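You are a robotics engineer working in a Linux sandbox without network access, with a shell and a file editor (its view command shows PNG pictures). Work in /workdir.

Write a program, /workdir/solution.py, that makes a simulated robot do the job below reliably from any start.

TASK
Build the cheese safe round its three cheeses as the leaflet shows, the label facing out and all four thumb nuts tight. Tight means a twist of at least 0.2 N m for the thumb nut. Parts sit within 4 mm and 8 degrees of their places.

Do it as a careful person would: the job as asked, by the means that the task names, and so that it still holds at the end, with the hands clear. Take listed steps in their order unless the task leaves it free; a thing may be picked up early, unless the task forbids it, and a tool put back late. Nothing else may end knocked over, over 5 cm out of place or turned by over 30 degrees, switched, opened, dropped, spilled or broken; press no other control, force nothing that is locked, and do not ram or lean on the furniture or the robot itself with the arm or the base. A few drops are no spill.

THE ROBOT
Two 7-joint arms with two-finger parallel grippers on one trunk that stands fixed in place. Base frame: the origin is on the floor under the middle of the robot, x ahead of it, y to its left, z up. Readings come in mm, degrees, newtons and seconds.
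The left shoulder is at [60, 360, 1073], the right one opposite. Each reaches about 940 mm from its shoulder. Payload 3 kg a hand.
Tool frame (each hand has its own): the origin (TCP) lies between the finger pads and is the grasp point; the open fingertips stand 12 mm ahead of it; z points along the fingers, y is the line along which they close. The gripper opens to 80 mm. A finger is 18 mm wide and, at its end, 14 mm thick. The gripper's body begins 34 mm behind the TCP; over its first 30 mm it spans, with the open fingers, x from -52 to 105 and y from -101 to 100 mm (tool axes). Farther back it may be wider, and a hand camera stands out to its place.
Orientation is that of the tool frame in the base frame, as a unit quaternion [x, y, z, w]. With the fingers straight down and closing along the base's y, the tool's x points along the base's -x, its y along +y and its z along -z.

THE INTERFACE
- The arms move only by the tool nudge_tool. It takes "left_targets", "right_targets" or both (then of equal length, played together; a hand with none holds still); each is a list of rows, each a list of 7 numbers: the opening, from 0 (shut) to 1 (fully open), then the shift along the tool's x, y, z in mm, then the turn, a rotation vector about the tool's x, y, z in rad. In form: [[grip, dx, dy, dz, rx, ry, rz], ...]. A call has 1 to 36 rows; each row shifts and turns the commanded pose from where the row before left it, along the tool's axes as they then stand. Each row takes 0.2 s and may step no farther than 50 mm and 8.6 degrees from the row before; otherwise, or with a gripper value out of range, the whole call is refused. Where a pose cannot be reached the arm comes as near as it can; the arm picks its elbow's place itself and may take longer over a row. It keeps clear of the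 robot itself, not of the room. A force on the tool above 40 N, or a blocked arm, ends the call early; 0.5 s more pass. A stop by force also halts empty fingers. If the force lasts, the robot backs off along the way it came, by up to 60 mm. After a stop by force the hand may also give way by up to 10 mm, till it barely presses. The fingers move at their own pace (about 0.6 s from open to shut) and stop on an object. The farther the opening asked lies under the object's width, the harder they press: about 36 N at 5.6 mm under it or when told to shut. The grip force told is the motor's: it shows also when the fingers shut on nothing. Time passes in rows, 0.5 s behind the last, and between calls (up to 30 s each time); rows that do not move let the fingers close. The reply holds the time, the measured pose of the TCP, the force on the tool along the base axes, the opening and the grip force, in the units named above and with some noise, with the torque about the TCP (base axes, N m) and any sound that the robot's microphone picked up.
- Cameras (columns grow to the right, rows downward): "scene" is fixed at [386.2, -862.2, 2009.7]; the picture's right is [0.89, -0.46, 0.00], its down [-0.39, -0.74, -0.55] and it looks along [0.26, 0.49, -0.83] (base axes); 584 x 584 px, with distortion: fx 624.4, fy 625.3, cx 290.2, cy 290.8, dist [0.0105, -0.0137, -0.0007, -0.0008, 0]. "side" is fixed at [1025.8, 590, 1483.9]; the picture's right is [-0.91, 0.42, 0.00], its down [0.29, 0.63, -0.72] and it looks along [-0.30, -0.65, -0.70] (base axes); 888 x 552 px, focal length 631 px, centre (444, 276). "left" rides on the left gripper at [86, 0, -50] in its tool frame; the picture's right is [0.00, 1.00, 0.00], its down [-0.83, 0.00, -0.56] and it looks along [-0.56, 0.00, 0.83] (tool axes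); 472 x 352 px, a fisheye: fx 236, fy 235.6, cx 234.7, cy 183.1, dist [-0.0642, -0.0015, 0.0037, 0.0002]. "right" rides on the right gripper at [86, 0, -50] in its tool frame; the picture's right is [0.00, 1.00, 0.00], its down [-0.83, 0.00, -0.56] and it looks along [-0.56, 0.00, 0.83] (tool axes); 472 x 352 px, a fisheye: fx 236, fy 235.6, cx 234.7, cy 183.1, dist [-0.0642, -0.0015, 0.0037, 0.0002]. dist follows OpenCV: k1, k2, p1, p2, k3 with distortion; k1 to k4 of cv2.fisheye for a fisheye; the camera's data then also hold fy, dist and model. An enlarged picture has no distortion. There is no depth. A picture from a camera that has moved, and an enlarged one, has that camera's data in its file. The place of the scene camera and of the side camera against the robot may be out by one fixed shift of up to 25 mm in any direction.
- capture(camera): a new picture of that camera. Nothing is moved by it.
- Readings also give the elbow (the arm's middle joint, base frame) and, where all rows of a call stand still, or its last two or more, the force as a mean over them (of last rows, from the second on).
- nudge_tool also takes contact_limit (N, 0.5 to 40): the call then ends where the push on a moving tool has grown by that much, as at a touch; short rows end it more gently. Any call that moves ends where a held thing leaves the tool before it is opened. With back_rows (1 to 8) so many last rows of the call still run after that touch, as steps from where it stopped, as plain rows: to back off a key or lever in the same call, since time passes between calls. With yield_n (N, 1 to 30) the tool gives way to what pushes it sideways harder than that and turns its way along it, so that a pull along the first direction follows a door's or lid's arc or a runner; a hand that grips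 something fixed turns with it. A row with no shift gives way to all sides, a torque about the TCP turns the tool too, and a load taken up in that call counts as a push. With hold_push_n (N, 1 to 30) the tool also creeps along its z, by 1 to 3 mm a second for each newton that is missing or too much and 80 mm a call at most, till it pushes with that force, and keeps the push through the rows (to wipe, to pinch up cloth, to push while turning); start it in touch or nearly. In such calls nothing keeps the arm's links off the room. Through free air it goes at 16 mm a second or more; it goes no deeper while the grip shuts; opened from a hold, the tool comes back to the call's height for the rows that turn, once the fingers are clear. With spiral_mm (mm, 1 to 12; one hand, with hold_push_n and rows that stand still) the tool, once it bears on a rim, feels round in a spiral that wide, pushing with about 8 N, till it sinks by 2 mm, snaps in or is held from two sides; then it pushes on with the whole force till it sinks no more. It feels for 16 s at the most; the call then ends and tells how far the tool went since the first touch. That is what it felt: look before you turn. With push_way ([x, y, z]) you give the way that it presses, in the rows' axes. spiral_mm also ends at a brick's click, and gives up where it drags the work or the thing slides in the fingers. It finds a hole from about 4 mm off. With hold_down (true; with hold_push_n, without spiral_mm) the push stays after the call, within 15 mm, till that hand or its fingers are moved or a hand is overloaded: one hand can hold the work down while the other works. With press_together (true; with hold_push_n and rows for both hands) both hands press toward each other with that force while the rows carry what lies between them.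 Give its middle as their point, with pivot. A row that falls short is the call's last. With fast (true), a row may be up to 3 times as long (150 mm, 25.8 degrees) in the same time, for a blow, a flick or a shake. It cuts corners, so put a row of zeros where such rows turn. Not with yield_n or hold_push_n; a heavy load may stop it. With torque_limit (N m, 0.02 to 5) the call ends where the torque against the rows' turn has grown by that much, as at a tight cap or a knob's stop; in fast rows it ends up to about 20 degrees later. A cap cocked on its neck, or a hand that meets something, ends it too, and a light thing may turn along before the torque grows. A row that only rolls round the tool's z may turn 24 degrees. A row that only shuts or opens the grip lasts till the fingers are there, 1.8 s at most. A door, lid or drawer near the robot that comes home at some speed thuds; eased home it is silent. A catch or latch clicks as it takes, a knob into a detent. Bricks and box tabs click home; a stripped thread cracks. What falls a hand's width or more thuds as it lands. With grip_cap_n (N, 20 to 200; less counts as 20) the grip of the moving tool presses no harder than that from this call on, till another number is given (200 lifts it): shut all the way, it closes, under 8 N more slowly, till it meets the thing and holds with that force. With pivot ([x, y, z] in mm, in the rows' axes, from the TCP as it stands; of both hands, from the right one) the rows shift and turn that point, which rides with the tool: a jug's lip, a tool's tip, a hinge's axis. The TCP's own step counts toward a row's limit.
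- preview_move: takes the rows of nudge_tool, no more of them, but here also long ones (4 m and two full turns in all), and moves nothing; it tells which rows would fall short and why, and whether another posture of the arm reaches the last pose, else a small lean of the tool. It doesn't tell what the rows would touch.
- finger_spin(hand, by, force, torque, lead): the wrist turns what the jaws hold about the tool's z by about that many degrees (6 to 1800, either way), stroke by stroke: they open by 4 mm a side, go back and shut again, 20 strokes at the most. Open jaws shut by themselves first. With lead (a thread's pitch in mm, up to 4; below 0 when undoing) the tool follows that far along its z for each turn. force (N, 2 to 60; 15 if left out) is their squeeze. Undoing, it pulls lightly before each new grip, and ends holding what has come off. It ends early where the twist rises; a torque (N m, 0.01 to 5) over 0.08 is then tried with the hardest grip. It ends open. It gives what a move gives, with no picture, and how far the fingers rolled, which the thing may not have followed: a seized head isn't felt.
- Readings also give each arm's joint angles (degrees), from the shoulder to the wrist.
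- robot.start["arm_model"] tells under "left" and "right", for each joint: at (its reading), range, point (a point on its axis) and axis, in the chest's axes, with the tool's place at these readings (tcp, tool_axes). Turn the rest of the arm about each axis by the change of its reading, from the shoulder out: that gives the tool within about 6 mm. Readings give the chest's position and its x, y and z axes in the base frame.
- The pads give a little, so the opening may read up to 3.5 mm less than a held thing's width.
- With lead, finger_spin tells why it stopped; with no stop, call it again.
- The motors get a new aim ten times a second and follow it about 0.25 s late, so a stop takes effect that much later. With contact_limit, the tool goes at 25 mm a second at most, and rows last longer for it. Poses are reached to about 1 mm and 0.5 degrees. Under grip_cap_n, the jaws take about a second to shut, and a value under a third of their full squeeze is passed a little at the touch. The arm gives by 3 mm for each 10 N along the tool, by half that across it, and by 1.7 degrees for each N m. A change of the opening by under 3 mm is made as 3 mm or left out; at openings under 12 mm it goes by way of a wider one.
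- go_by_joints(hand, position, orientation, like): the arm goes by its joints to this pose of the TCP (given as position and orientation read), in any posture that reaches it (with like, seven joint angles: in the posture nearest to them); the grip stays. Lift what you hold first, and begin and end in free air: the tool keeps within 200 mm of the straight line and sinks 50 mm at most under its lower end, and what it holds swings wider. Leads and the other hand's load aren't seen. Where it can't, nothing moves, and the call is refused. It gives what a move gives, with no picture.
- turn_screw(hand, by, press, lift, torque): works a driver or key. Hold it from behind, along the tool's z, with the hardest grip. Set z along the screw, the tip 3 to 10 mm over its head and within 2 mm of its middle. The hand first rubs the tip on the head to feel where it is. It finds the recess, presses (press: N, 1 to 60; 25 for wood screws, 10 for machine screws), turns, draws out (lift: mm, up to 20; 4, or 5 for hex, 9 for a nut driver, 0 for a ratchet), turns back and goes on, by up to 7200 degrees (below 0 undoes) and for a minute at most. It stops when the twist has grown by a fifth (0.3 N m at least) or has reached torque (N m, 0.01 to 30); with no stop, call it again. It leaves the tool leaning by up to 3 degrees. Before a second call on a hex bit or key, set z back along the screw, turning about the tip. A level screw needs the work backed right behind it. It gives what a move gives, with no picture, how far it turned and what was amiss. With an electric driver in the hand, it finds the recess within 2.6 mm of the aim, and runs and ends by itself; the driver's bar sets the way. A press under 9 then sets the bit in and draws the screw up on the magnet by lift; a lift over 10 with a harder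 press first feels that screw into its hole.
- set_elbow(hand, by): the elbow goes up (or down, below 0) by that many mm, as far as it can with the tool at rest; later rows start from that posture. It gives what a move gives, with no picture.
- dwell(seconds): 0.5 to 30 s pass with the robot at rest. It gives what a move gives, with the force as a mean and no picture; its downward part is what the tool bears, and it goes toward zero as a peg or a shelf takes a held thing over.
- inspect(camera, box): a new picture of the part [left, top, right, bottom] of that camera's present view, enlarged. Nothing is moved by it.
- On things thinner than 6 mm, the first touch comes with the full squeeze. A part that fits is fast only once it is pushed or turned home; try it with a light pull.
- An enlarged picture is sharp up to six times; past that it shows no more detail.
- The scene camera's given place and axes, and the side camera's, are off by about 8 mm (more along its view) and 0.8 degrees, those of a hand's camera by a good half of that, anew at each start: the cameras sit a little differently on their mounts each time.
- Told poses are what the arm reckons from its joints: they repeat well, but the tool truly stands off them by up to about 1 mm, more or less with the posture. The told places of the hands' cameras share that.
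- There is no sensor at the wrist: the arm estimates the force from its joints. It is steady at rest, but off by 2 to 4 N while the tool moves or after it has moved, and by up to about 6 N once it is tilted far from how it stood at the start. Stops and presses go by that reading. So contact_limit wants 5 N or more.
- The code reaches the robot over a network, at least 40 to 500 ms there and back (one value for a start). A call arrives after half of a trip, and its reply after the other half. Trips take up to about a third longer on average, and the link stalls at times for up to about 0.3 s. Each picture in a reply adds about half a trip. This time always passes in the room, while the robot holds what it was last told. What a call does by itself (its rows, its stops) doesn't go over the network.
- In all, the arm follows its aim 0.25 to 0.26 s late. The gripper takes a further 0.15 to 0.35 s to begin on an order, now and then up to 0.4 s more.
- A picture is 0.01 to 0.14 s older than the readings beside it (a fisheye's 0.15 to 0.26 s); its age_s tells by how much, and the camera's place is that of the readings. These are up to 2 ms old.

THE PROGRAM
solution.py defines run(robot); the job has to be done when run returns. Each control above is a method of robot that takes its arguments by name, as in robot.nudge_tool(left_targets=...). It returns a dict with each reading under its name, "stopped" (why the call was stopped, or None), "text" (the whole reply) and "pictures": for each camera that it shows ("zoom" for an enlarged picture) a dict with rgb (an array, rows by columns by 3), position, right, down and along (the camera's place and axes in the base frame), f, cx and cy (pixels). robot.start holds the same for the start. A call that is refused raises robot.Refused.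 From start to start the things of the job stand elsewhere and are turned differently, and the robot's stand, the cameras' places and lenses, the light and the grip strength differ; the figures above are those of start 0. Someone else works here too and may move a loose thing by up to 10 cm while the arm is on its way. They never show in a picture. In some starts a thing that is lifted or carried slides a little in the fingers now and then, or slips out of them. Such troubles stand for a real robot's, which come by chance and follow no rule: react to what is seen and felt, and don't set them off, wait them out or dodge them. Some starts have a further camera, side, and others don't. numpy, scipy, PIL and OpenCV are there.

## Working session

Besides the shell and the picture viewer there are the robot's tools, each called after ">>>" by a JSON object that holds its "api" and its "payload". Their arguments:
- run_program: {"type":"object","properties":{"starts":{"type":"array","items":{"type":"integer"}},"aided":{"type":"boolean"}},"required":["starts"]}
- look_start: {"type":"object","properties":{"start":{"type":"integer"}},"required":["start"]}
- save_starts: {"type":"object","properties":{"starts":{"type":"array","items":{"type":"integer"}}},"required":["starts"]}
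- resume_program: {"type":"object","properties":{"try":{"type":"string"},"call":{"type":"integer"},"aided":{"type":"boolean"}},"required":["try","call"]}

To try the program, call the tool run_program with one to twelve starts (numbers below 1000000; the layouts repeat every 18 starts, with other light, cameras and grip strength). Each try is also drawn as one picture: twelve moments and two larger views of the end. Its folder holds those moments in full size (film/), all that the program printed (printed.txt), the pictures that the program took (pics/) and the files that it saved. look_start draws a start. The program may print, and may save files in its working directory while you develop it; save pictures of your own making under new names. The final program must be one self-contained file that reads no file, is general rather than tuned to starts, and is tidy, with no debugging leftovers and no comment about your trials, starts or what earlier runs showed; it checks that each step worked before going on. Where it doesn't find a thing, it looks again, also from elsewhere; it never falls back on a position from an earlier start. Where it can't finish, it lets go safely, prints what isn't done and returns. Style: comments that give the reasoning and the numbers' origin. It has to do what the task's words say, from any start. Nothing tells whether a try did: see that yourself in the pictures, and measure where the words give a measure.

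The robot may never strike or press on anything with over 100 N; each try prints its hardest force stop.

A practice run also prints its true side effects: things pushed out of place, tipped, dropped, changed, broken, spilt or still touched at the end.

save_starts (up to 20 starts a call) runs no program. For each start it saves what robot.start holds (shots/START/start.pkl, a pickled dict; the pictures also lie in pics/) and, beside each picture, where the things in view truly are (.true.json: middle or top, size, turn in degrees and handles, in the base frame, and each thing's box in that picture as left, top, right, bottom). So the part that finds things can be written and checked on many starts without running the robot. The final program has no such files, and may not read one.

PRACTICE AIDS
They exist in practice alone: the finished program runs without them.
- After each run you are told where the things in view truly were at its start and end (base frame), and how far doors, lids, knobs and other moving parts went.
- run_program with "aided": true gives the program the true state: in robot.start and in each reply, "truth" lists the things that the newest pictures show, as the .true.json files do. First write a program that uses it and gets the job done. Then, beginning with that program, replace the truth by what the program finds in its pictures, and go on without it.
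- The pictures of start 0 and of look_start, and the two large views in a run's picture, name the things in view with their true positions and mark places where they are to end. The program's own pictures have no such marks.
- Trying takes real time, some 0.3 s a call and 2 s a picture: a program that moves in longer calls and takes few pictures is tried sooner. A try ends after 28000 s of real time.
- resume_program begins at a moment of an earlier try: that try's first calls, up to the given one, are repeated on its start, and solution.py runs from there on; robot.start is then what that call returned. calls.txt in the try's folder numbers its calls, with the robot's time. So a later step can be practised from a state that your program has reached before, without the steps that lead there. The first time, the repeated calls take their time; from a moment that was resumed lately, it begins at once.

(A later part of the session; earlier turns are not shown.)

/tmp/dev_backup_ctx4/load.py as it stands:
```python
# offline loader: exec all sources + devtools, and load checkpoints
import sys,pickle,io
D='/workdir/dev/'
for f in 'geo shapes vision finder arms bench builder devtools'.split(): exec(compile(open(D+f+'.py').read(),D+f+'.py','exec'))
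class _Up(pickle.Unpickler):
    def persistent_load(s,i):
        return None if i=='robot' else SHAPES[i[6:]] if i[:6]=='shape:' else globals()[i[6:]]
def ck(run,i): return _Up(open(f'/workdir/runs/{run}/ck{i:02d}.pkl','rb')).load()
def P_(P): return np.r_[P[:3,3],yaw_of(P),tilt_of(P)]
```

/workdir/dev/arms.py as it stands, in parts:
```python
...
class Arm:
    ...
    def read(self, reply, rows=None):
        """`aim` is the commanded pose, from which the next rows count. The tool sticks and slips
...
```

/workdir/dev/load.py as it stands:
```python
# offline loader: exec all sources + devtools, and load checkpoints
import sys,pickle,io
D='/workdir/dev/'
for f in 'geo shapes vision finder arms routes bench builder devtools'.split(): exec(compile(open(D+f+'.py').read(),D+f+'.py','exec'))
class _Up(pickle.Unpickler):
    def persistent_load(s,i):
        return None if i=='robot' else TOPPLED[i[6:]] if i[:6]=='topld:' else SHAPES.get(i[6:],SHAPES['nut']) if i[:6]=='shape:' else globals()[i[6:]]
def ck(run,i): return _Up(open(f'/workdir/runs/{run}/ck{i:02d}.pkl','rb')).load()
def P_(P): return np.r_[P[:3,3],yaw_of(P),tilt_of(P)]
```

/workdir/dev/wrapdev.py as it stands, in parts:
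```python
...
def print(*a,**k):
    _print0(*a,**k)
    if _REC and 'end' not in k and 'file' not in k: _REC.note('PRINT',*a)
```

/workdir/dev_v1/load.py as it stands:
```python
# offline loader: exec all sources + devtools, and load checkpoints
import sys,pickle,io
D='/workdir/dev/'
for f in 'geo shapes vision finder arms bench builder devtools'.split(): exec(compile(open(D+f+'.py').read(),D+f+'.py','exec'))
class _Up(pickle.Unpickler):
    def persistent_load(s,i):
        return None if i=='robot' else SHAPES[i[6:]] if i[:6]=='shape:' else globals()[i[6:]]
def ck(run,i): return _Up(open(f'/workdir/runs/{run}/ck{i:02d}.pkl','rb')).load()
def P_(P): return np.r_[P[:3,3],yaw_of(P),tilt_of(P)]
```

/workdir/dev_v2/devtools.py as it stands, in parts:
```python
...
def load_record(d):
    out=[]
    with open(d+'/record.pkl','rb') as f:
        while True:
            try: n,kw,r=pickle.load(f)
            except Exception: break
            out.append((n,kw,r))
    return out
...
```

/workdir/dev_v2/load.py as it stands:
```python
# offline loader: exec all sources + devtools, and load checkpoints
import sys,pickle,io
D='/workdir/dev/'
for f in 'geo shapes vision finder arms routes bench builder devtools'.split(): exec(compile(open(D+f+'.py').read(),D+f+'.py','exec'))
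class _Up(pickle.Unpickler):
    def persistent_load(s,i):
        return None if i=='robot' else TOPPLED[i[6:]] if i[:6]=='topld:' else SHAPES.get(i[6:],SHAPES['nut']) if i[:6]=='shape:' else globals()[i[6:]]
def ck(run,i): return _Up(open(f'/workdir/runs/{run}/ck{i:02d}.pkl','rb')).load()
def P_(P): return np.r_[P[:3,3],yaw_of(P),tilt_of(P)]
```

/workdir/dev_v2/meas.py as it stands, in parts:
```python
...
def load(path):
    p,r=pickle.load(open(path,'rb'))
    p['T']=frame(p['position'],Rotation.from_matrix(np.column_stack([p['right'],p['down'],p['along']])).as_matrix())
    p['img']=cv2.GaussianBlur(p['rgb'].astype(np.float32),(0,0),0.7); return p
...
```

View /tmp/a.png

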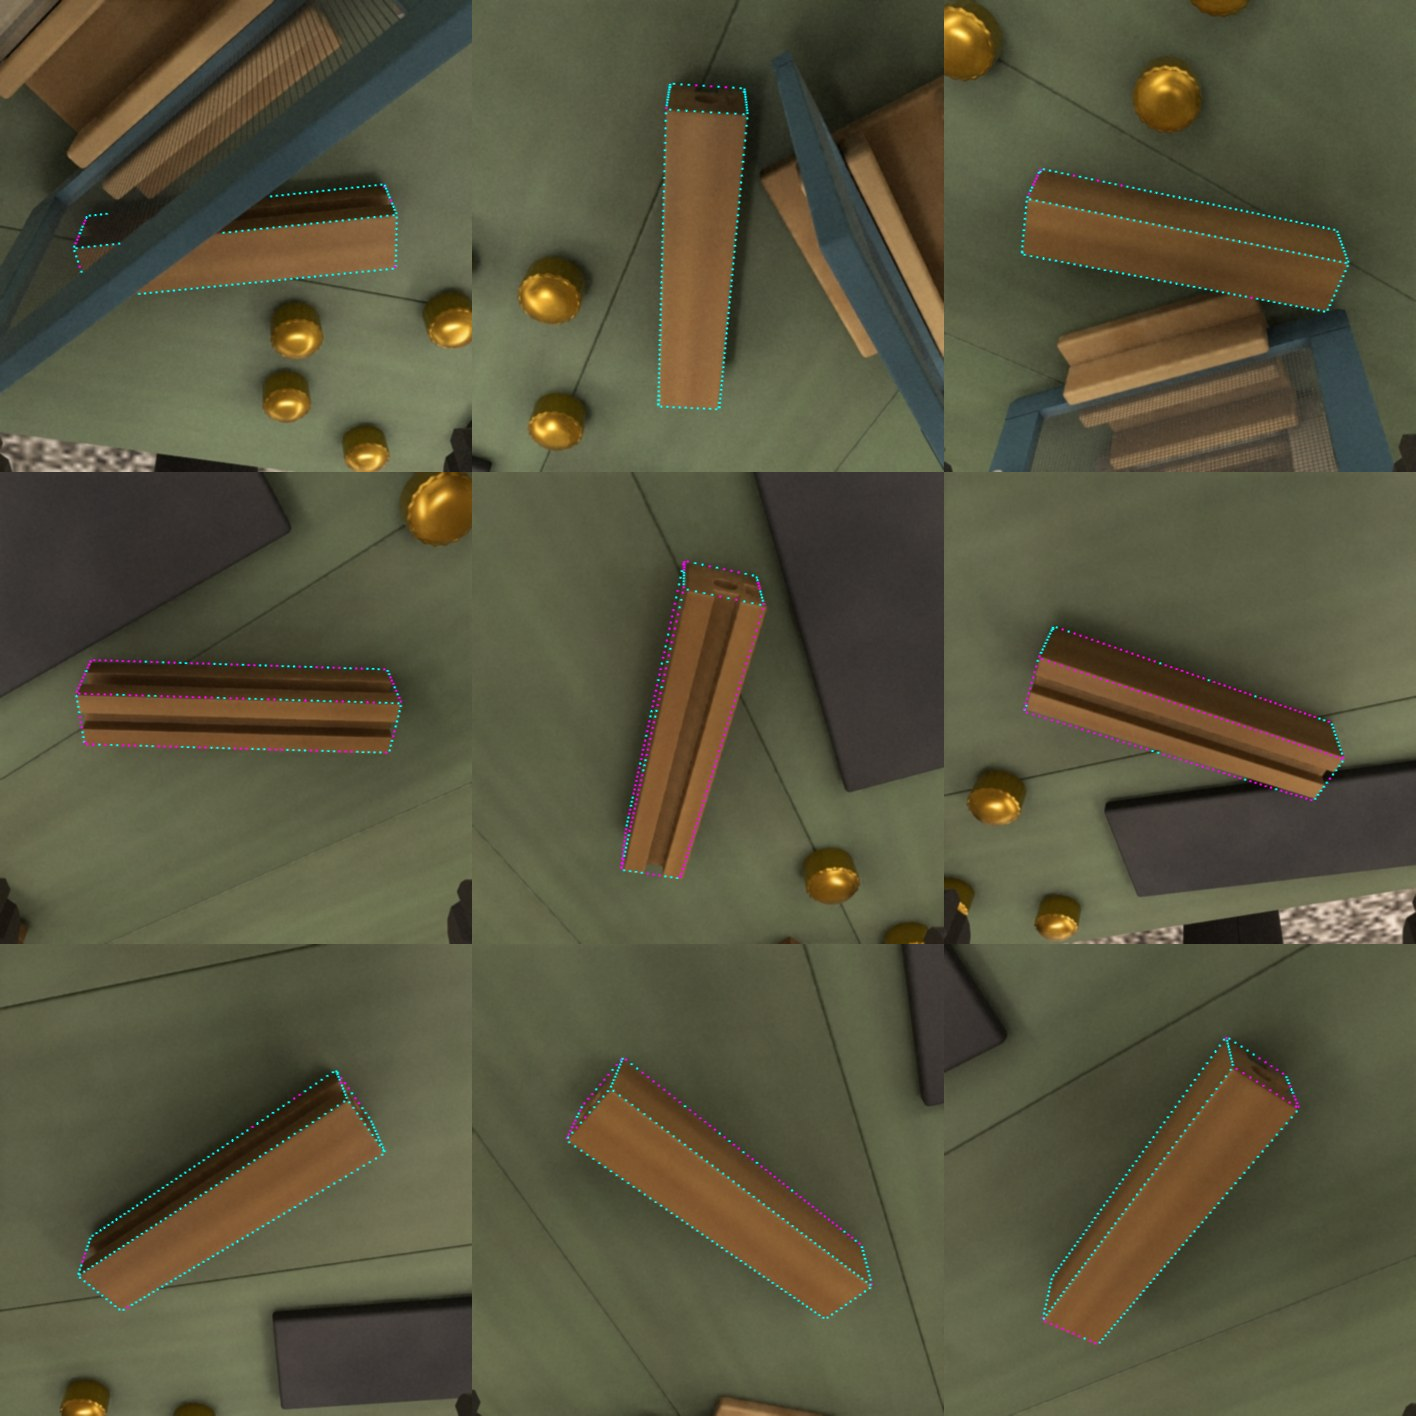

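```bash
cd /workdir/runs; for s in 38 40 43; do ../dev/lg 018_start$s 12 14 170 | grep -E "INJ|make_out close" -A3 | grep -E "INJ|make_out close|play" | tail -6| cut -c1-150; done; python3 - <<'E'
import cv2,glob,numpy as np
fs=[sorted(glob.glob(f'018_start{s}/ov/*found_[ls]*'))[-1] for s in (38,40,43)]
cv2.imwrite('/tmp/a.png',np.vstack([cv2.imread(f) for f in fs]))
E
```

```text
[243 398] INJECT long panel right 13 24
[244 402] play r13 [ 799.8 -400.8 866.4 269.35 -0.24 -0.24] w6.4 g32.8 F[-1.8 -2. -0.6] l13 [ 672.7 359.2 1020.3 159.5 -10.45 -0.26] w19.5 g0.1 F[ 0. 
[245 403] play r3 [ 799.1 -400.2 881.9 269.3 -0.25 13.98] w6.4 g32.6 F[-0.9 -1.8 -1.2] 
[246 405] play r3 [ 799.3 -400. 881.2 269.29 -0.17 13.9 ] w26.2 g0.1 F[-1.2 -1.4 -0.8] 
[261 433] make_out close long panel sup 0.85 middle [ 843.57 -347.01 754.88] yaw 67 tilt 97 up [-0.05 0.99 -0.12]
[262 438] play l2 [ 640.2 470. 1020.2 179.54 -0. 0.23] w19.5 g0.0 F[ 1. 0.4 -0.2] r2 [ 841.6 -374.8 934.3 325.56 -0.29 0.15] w80.0 g0.1 F[-1.8 -2.8 -1
[314 582] INJECT long panel right 15 27
[315 586] play r15 [ 790.5 -401.5 887. 269.11 0.41 -0.24] w6.5 g24.4 F[-2.9 1.8 -0.7] l14 [ 641.3 471.2 1018.5 179.77 -0.23 -0. ] w19.4 g0.1 F[ 1.2 -0
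[316 587] play r3 [ 790.8 -402.5 887.3 268.97 0.45 13.73] w6.5 g23.8 F[-1.9 1. -0.8] 
[317 589] play r3 [ 790.5 -401.3 887.4 269.03 0.61 14.06] w26.4 g0.1 F[-2. 0.1 -0.4] 
[332 618] make_out close long panel sup 0.77 middle [ 841.45 -363.87 753.51] yaw 78 tilt 98 up [-0.03 0.99 -0.14]
[333 622] play l2 [ 640.9 470.5 1018.8 179.77 -0.23 -0. ] w19.4 g0.0 F[ 1.5 -0.2 2. ] r2 [ 843.2 -391. 914.7 324.62 -0.33 -0.1 ] w80.0 g0.0 F[-3.7 2.8
[272 493] play r3 [ 670.9 -326.5 931.6 239.74 -0.43 14.02] w26.4 g0.0 F[-0.6 0.6 0.5] 
[289 533] make_out close short panel sup 0.90 middle [ 621.43 -240.35 751.77] yaw 38 tilt 90 up [-0. 1. -0.]
[290 554] play r12 [ 662. -208.6 792.6 217.7 0.29 -0.22] w80.0 g0.0 F[ 0.9 -0.1 -0.1] 
[291 555] play r5 [ 663.3 -208.9 776. 218.07 -0.18 -0.18] w80.0 g0.1 F[0.7 1.2 0.3] CL7 
[307 590] make_out close short panel sup 0.84 middle [ 582.72 -222.98 749.81] yaw 58 tilt 83 up [0.07 0.99 0.12]
[308 601] play l2 [ 639.7 470.3 1019.6 179.77 -0. 0.11] w19.3 g0.1 F[-0.5 -1.6 1. ] r2 [ 544.1 -190. 894.5 139.76 0.15 -0.07] w80.0 g0.1 F[ 1.1 -1.3 -
```

View /tmp/a.png

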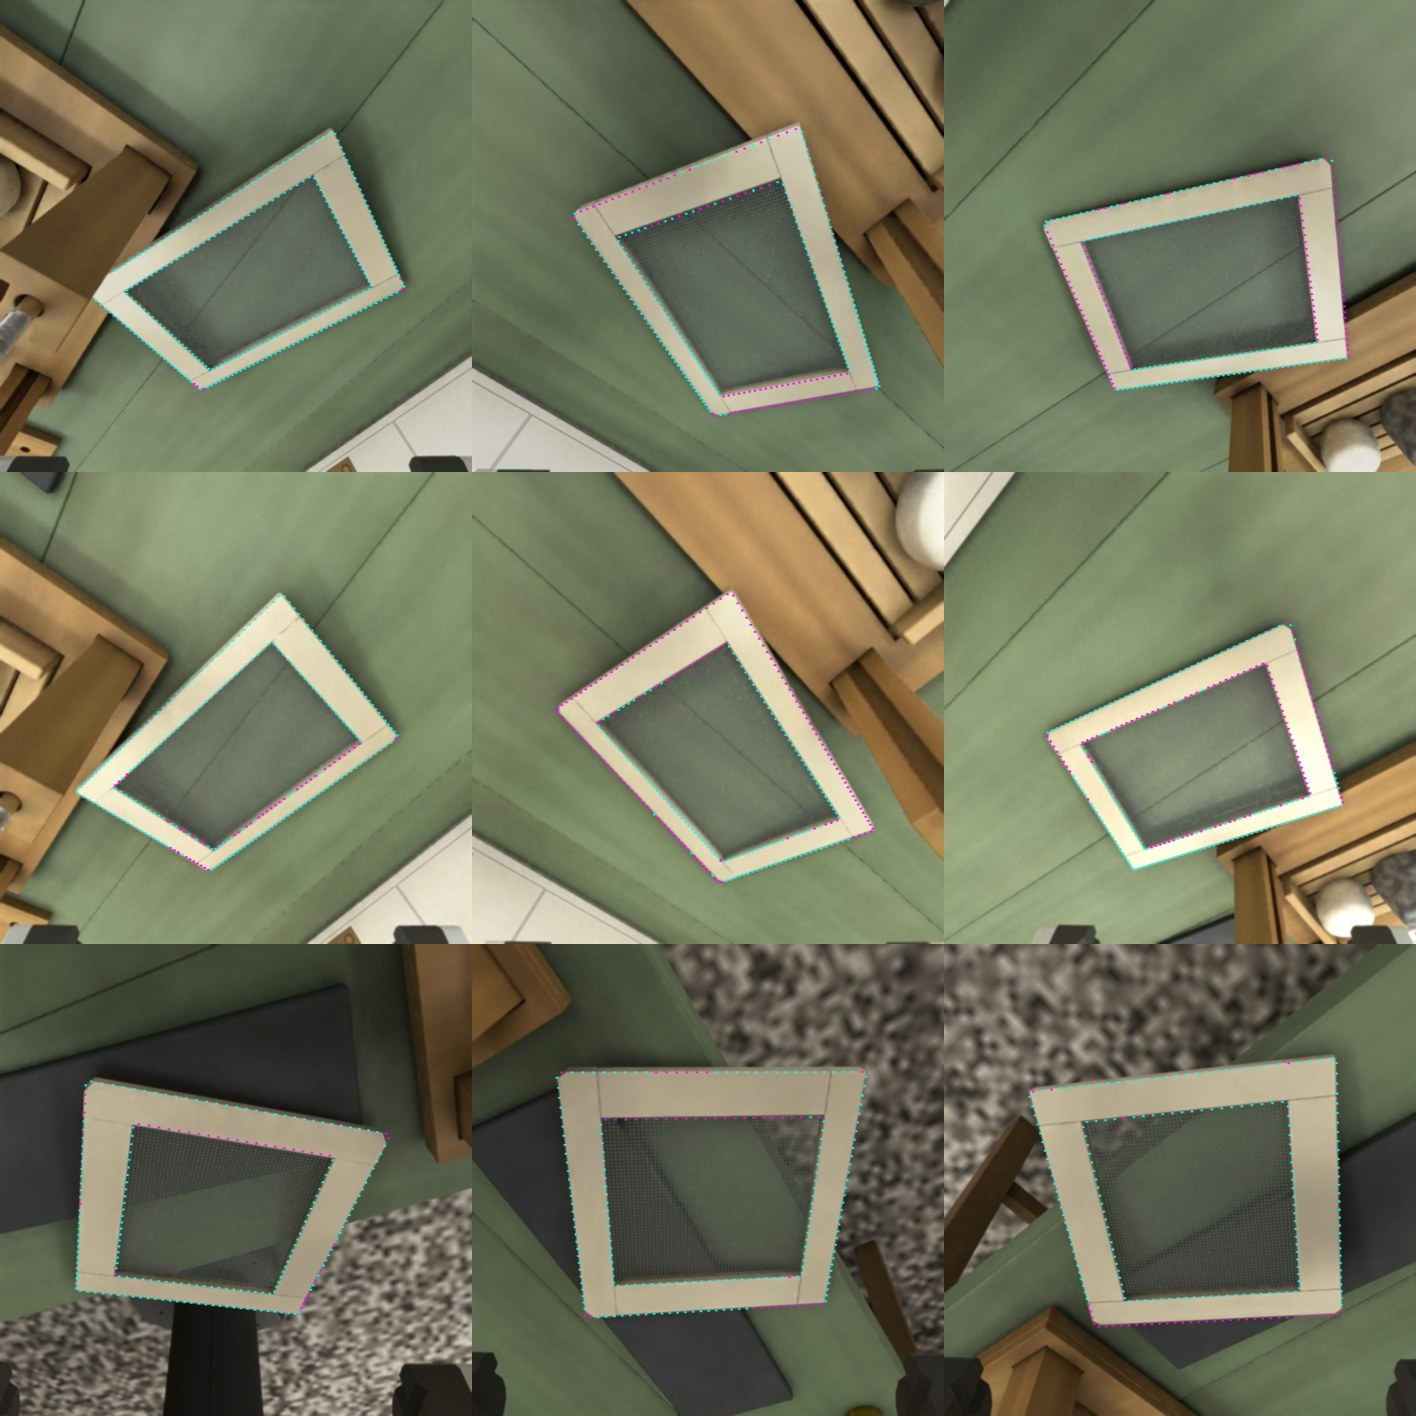

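```bash
cd /workdir/runs; ../dev/lg 018_start39 13 14 150 | grep -v "make_out wide" | sed 's/ g[0-9.]* F/ F/g; s/w80.0//' | awk -F'[][ ]' '$2>=362' | head -60; python3 - <<'E'
exec(open('/workdir/dev/load.py').read())
R=load_record('/workdir/runs/018_start39')
for i in range(372,400):
    n,kw,r=R[i]
    if n in('inspect','capture'): continue
    print(i,n,{k:(len(v) if 'targets' in k else v) for k,v in kw.items() if k not in('orientation',)} , r[:200] if isinstance(r,str) else (np.round(r.get('left_joint angles',[0])).tolist(), [ (k,str(v)[:150]) for k,v in r.items() if 'short' in k or 'reach' in k]))
E
```

```text
[362 753] play l14 [ 543.4 -1.1 1009.5 202.01 -0.02 -0.11] w79.8 F[ 1.9 0.8 -2. ] 
[364 762] play l4 [541.3 -1.7 894.6 202.01 -0.02 -0.11] w79.8 F[ 0.9 -1.2 -1.8] 
[366 767] play l14 [577. 66.6 894.8 102.02 -0.14 0.18] w79.8 F[ 0.8 -2.5 -3.4] 
[368 771] play l14 [638.1 19.7 894. 2.18 -0.12 -0.23] w79.8 F[ 0.5 -0.3 -2.6] 
[369 771] make_out close short panel sup 0.87 middle [588.37 17.81 743.47] yaw 146 tilt 90 up [-0. 1. -0.]
[370 784] play l24 [ 639.5 469.6 1020.8 179.77 -0.11 0.11] w79.8 F[ 0.2 -0.8 -3.3] 
[373 792] play l24 [473.9 -5.7 743.5 101.07 -0.17 -89.93] w30.0 F[-0.7 1.6 1. ] 
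[374 794] play l1 [485.5 -2.2 744.8 100.56 -0.21 -89.75] w30.0 F[-0.3 1.1 -1. ] 
[375 796] play l8 [517.8 2.5 743.8 100.56 0.33 -90.15] w30.0 F[-2. 1.6 0. ] CL7 
[376 798] play l1 [517.8 2.5 743.7 100.56 0.33 -90.15] w6.3 F[-2. 1.6 0.1] 
[377 800] play l8 [518.4 2.5 775.5 100.56 0.33 -90.15] w6.3 F[-1. 3. -2.8] CL10 
[380 806] play l17 [ 517.6 3.5 1109.8 100.56 0.33 -90.15] w6.3 F[-0.2 2.3 -1.7] 
[381 806] REFUSED go_by_joints it found no way there; nothing moved
[381 806] PRINT The left arm keeps its posture.
[382 812] play l26 [675.4 -73.6 886.4 92.96 -34.21 -22.41] w6.3 F[-0.4 1. -2.6] 
[382 812] PRINT Starting the step again: left hand out of reach, approached as far as the arm can.
[383 813] play l2 [675.2 -74.1 885.8 92.96 -34.21 -22.41] w6.3 F[-0.9 0.4 -2.1] r2 [ 630.1 -541. 1018.5 180.11 -0. -0.23] w38.0 F[0.1 0.8 0
[387 815] play l5 [675.2 -74.1 885.9 92.96 -34.21 -22.41] w6.3 F[-0.9 0.5 -2.1] 
[387 815] PRINT Starting the step again: left hand out of reach, approached as far as the arm can.
[388 816] play l2 [675.2 -74.1 885.9 92.96 -34.21 -22.41] w6.3 F[-0.9 0.5 -2. ] r2 [ 630.1 -541. 1018.5 180.11 -0. -0.23] w38.0 F[0.1 0.9 0
[392 819] play l5 [675.2 -74.1 885.9 92.96 -34.21 -22.41] w6.3 F[-0.9 0.4 -2.1] 
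[392 819] PRINT Starting the step again: left hand out of reach, approached as far as the arm can.
[393 820] play l2 [675.2 -74.1 885.9 92.96 -34.21 -22.41] w6.3 F[-0.8 0.4 -2. ] r2 [ 630.1 -541. 1018.5 180.11 -0. -0.23] w38.0 F[0. 0.8 0.
[397 823] play l8 [676.8 -51.2 883.4 92.59 -34.54 -22.26] w6.3 F[-1.2 0.7 -2.4] 
[397 823] PRINT Starting the step again: left hand out of reach, approached as far as the arm can.
[398 824] play l2 [676.7 -51.5 883.4 92.59 -34.54 -22.26] w6.3 F[-1.2 0.7 -2.3] r2 [ 630.2 -540.8 1018.5 180.11 -0. -0.11] w38.0 F[0.2 0.4 
[402 826] play l5 [676.8 -50.9 883.4 92.82 -34.88 -21.85] w6.3 F[-0.2 0.6 -3.4] 
[402 826] PRINT Starting the step again: left hand out of reach, approached as far as the arm can.
[403 828] play l2 [676.9 -50.9 883.5 92.82 -34.88 -21.85] w6.3 F[-0.3 0.6 -3.4] r2 [ 630.1 -540.9 1018.5 180.11 -0. -0.23] w38.0 F[0.2 0.5 
[407 830] play l5 [676.4 -49.5 883.6 92.82 -34.88 -21.85] w6.3 F[-1.1 0. -3.8] 
[407 830] PRINT Starting the step again: left hand out of reach, approached as far as the arm can.
[408 831] play l2 [676.3 -49.5 883.4 92.82 -34.88 -21.85] w6.3 F[-1. 0. -3.7] r2 [ 630.2 -540.8 1018.5 180.11 -0. -0.23] w38.0 F[0. 0.5 0.6
[412 834] play l5 [675.9 -50.4 883.8 92.63 -35.29 -21.68] w6.3 F[-1. 0. -3.] 
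[412 834] PRINT Starting the step again: left hand out of reach, approached as far as the arm can.
[412 834] EXC Traceback (most recent call last):
[412 834] PRINT 
[413 835] play l2 [676.1 -50.1 883.7 92.54 -35.26 -21.69] w6.3 F[-1.7 1.3 -2.6] r2 [ 630.1 -540.9 1018.5 180.11 -0. -0.23] w38.0 F[0.2 0.5 
[415 843] play l30 [785.4 265.1 896.4 184.65 -45.06 0.44] w6.3 F[ 0.5 1. -1.7] 
[416 848] STOP
[416 848] play l24 [785.9 264.9 862.6 184.87 -45.58 0.06] w6.3 F[ 0.9 0.6 -0.4] CL7 
[417 849] play l1 [785.9 264.9 862.6 184.87 -45.58 0.06] w30.4 F[ 0.8 0.6 -0.3] 
[418 850] play l2 [753.6 262.3 893.6 184.64 -45.58 0.08] w30.4 F[ 1.3 -0.2 -2.2] 
[420 854] play l7 [ 640. 470.7 1020.7 180.23 -0. 0. ] w30.4 F[ 0.8 -0.8 0.1] 
[421 855] play r2 [ 629.8 -539.7 1019.6 180.11 -0. -0.11] w38.0 F[-0.2 -0.4 0.1] 
372 preview_move {'left_targets': 23} ([0], [('every row is in reach', '')])
373 nudge_tool {'left_targets': 24} ([-82.0, -63.0, 146.0, 117.0, -86.0, 60.0, 84.0], [])
374 nudge_tool {'left_targets': 1} ([-83.0, -63.0, 145.0, 117.0, -87.0, 59.0, 85.0], [])
375 nudge_tool {'left_targets': 8, 'contact_limit': 7.0} ([-86.0, -65.0, 144.0, 114.0, -90.0, 57.0, 85.0], [])
376 nudge_tool {'left_targets': 1} ([-86.0, -65.0, 144.0, 114.0, -90.0, 57.0, 85.0], [])
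377 nudge_tool {'left_targets': 8, 'contact_limit': 10.0} ([-84.0, -61.0, 141.0, 118.0, -91.0, 56.0, 84.0], [])
378 preview_move {'left_targets': 18} ([0], [('left hand would fall short', 'row 15, 16, 17 (row 15: joint 3, 6 at its end (1 is at the shoulder); short by 14.0 mm and 8.0 degrees; another posture of the arm reaches the last po')])
379 preview_move {'left_targets': 9} ([0], [('every row is in reach', '')])
380 nudge_tool {'left_targets': 17} ([-58.0, -2.0, 112.0, 134.0, -108.0, 71.0, 48.0], [])
381 go_by_joints {'hand': 'left', 'position': [700.0, -110.24775108265244, 1110.0], 'like': [-15, 12, 0, 113, 0, 55, -15]} it found no way there; nothing moved
382 nudge_tool {'left_targets': 26} ([-144.0, -57.0, 163.0, 62.0, -126.0, -33.0, 93.0], [('left hand out of reach, approached as far as the arm can', 'row 21 (row 21: joint 3, 6 at its end (1 is at the shoulder); short by 4.0 mm and 2.0 degrees)')])
383 nudge_tool {'left_targets': 2, 'right_targets': 2} ([-144.0, -57.0, 163.0, 62.0, -126.0, -33.0, 93.0], [])
384 preview_move {'left_targets': 4} ([0], [('left hand would fall short', 'row 1, 2, 3, 4 (row 1: joint 3, 6 at its end (1 is at the shoulder); short by 6.0 mm and 7.0 degrees; another posture of the arm reaches the last pose')])
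385 preview_move {'left_targets': 7} ([0], [('left hand would fall short', 'row 2, 3, 4, 5, 6, 7 (row 2: joint 3, 6 at its end (1 is at the shoulder); short by 25.0 mm and 0.0 degrees; another posture of the arm reaches the la')])
386 preview_move {'left_targets': 5} ([0], [('left hand would fall short', 'row 2, 3, 4, 5 (row 2: joint 3, 6 at its end (1 is at the shoulder); short by 24.0 mm and 0.0 degrees; another posture of the arm reaches the last pos')])
387 nudge_tool {'left_targets': 5} ([-144.0, -57.0, 163.0, 62.0, -126.0, -33.0, 93.0], [('left hand out of reach, approached as far as the arm can', 'row 1 (row 1: joint 3, 6 at its end (1 is at the shoulder); short by 6.0 mm and 7.0 degrees)')])
388 nudge_tool {'left_targets': 2, 'right_targets': 2} ([-144.0, -57.0, 163.0, 62.0, -126.0, -33.0, 93.0], [])
389 preview_move {'left_targets': 4} ([0], [('left hand would fall short', 'row 1, 2, 3, 4 (row 1: joint 3, 6 at its end (1 is at the shoulder); short by 13.0 mm and 7.0 degrees; another posture of the arm reaches the last pos')])
390 preview_move {'left_targets': 7} ([0], [('left hand would fall short', 'row 2, 3, 4, 5, 6, 7 (row 2: joint 3, 6 at its end (1 is at the shoulder); short by 25.0 mm and 0.0 degrees; another posture of the arm reaches the la')])
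391 preview_move {'left_targets': 5} ([0], [('left hand would fall short', 'row 2, 3, 4, 5 (row 2: joint 3, 6 at its end (1 is at the shoulder); short by 24.0 mm and 0.0 degrees; another posture of the arm reaches the last pos')])
392 nudge_tool {'left_targets': 5} ([-144.0, -57.0, 163.0, 62.0, -126.0, -33.0, 93.0], [('left hand out of reach, approached as far as the arm can', 'row 1 (row 1: joint 3, 6 at its end (1 is at the shoulder); short by 13.0 mm and 7.0 degrees)')])
393 nudge_tool {'left_targets': 2, 'right_targets': 2} ([-144.0, -57.0, 163.0, 62.0, -126.0, -33.0, 93.0], [])
394 preview_move {'left_targets': 7} ([0], [('left hand would fall short', 'row 3, 4, 5, 6 (row 3: joint 3, 6 at its end (1 is at the shoulder); short by 20.0 mm and 6.0 degrees; another posture of the arm reaches the last pos')])
395 preview_move {'left_targets': 7} ([0], [('left hand would fall short', 'row 2, 3, 4, 5, 6, 7 (row 2: joint 3, 6 at its end (1 is at the shoulder); short by 25.0 mm and 0.0 degrees; another posture of the arm reaches the la')])
396 preview_move {'left_targets': 5} ([0], [('left hand would fall short', 'row 2, 3, 4, 5 (row 2: joint 3, 6 at its end (1 is at the shoulder); short by 24.0 mm and 0.0 degrees; another posture of the arm reaches the last pos')])
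397 nudge_tool {'left_targets': 8} ([-146.0, -54.0, 165.0, 68.0, -122.0, -32.0, 84.0], [('left hand out of reach, approached as far as the arm can', 'row 3 (row 3: joint 3, 6 at its end (1 is at the shoulder); short by 20.0 mm and 6.0 degrees)')])
398 nudge_tool {'left_targets': 2, 'right_targets': 2} ([-146.0, -54.0, 165.0, 68.0, -122.0, -32.0, 84.0], [])
399 preview_move {'left_targets': 4} ([0], [('left hand would fall short', 'row 1, 2, 3, 4 (row 1: joint 3, 6 at its end (1 is at the shoulder); short by 11.0 mm and 6.0 degrees; another posture of the arm reaches the last pos')])
```

```bash
cd /workdir; wc -l dev/*.py
```

```text
   202 dev/arms.py
   417 dev/bench.py
    16 dev/build.py
   876 dev/builder.py
    51 dev/devtools.py
    30 dev/e1.py
    42 dev/e2.py
    15 dev/e3.py
    28 dev/e4.py
    20 dev/e5.py
    43 dev/e6.py
    20 dev/e7.py
    33 dev/e8.py
     9 dev/ed.py
    27 dev/f1.py
    14 dev/f2.py
   146 dev/fake.py
   267 dev/finder.py
    89 dev/geo.py
    22 dev/ik.py
    56 dev/lib0.py
     9 dev/load.py
     9 dev/m1.py
    23 dev/m2.py
    33 dev/m3.py
    17 dev/m4.py
    17 dev/m5.py
    65 dev/meas.py
    13 dev/mont.py
     7 dev/pics.py
    23 dev/rec.py
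   153 dev/routes.py
    24 dev/rs.py
   277 dev/shapes.py
     6 dev/t1.py
    12 dev/t2.py
     6 dev/t3.py
    18 dev/t4.py
    19 dev/t5.py
    17 dev/t6.py
    12 dev/t7.py
    26 dev/v1.py
    31 dev/v2.py
    39 dev/v3.py
    25 dev/v4.py
    13 dev/v5.py
   400 dev/vision.py
   105 dev/wrapdev.py
     6 dev/x1.py
    52 dev/x2.py
    17 dev/x3.py
   139 dev/x4.py
   139 dev/x4t.py
    55 dev/x5.py
    56 dev/x5g.py
  4286 total
```

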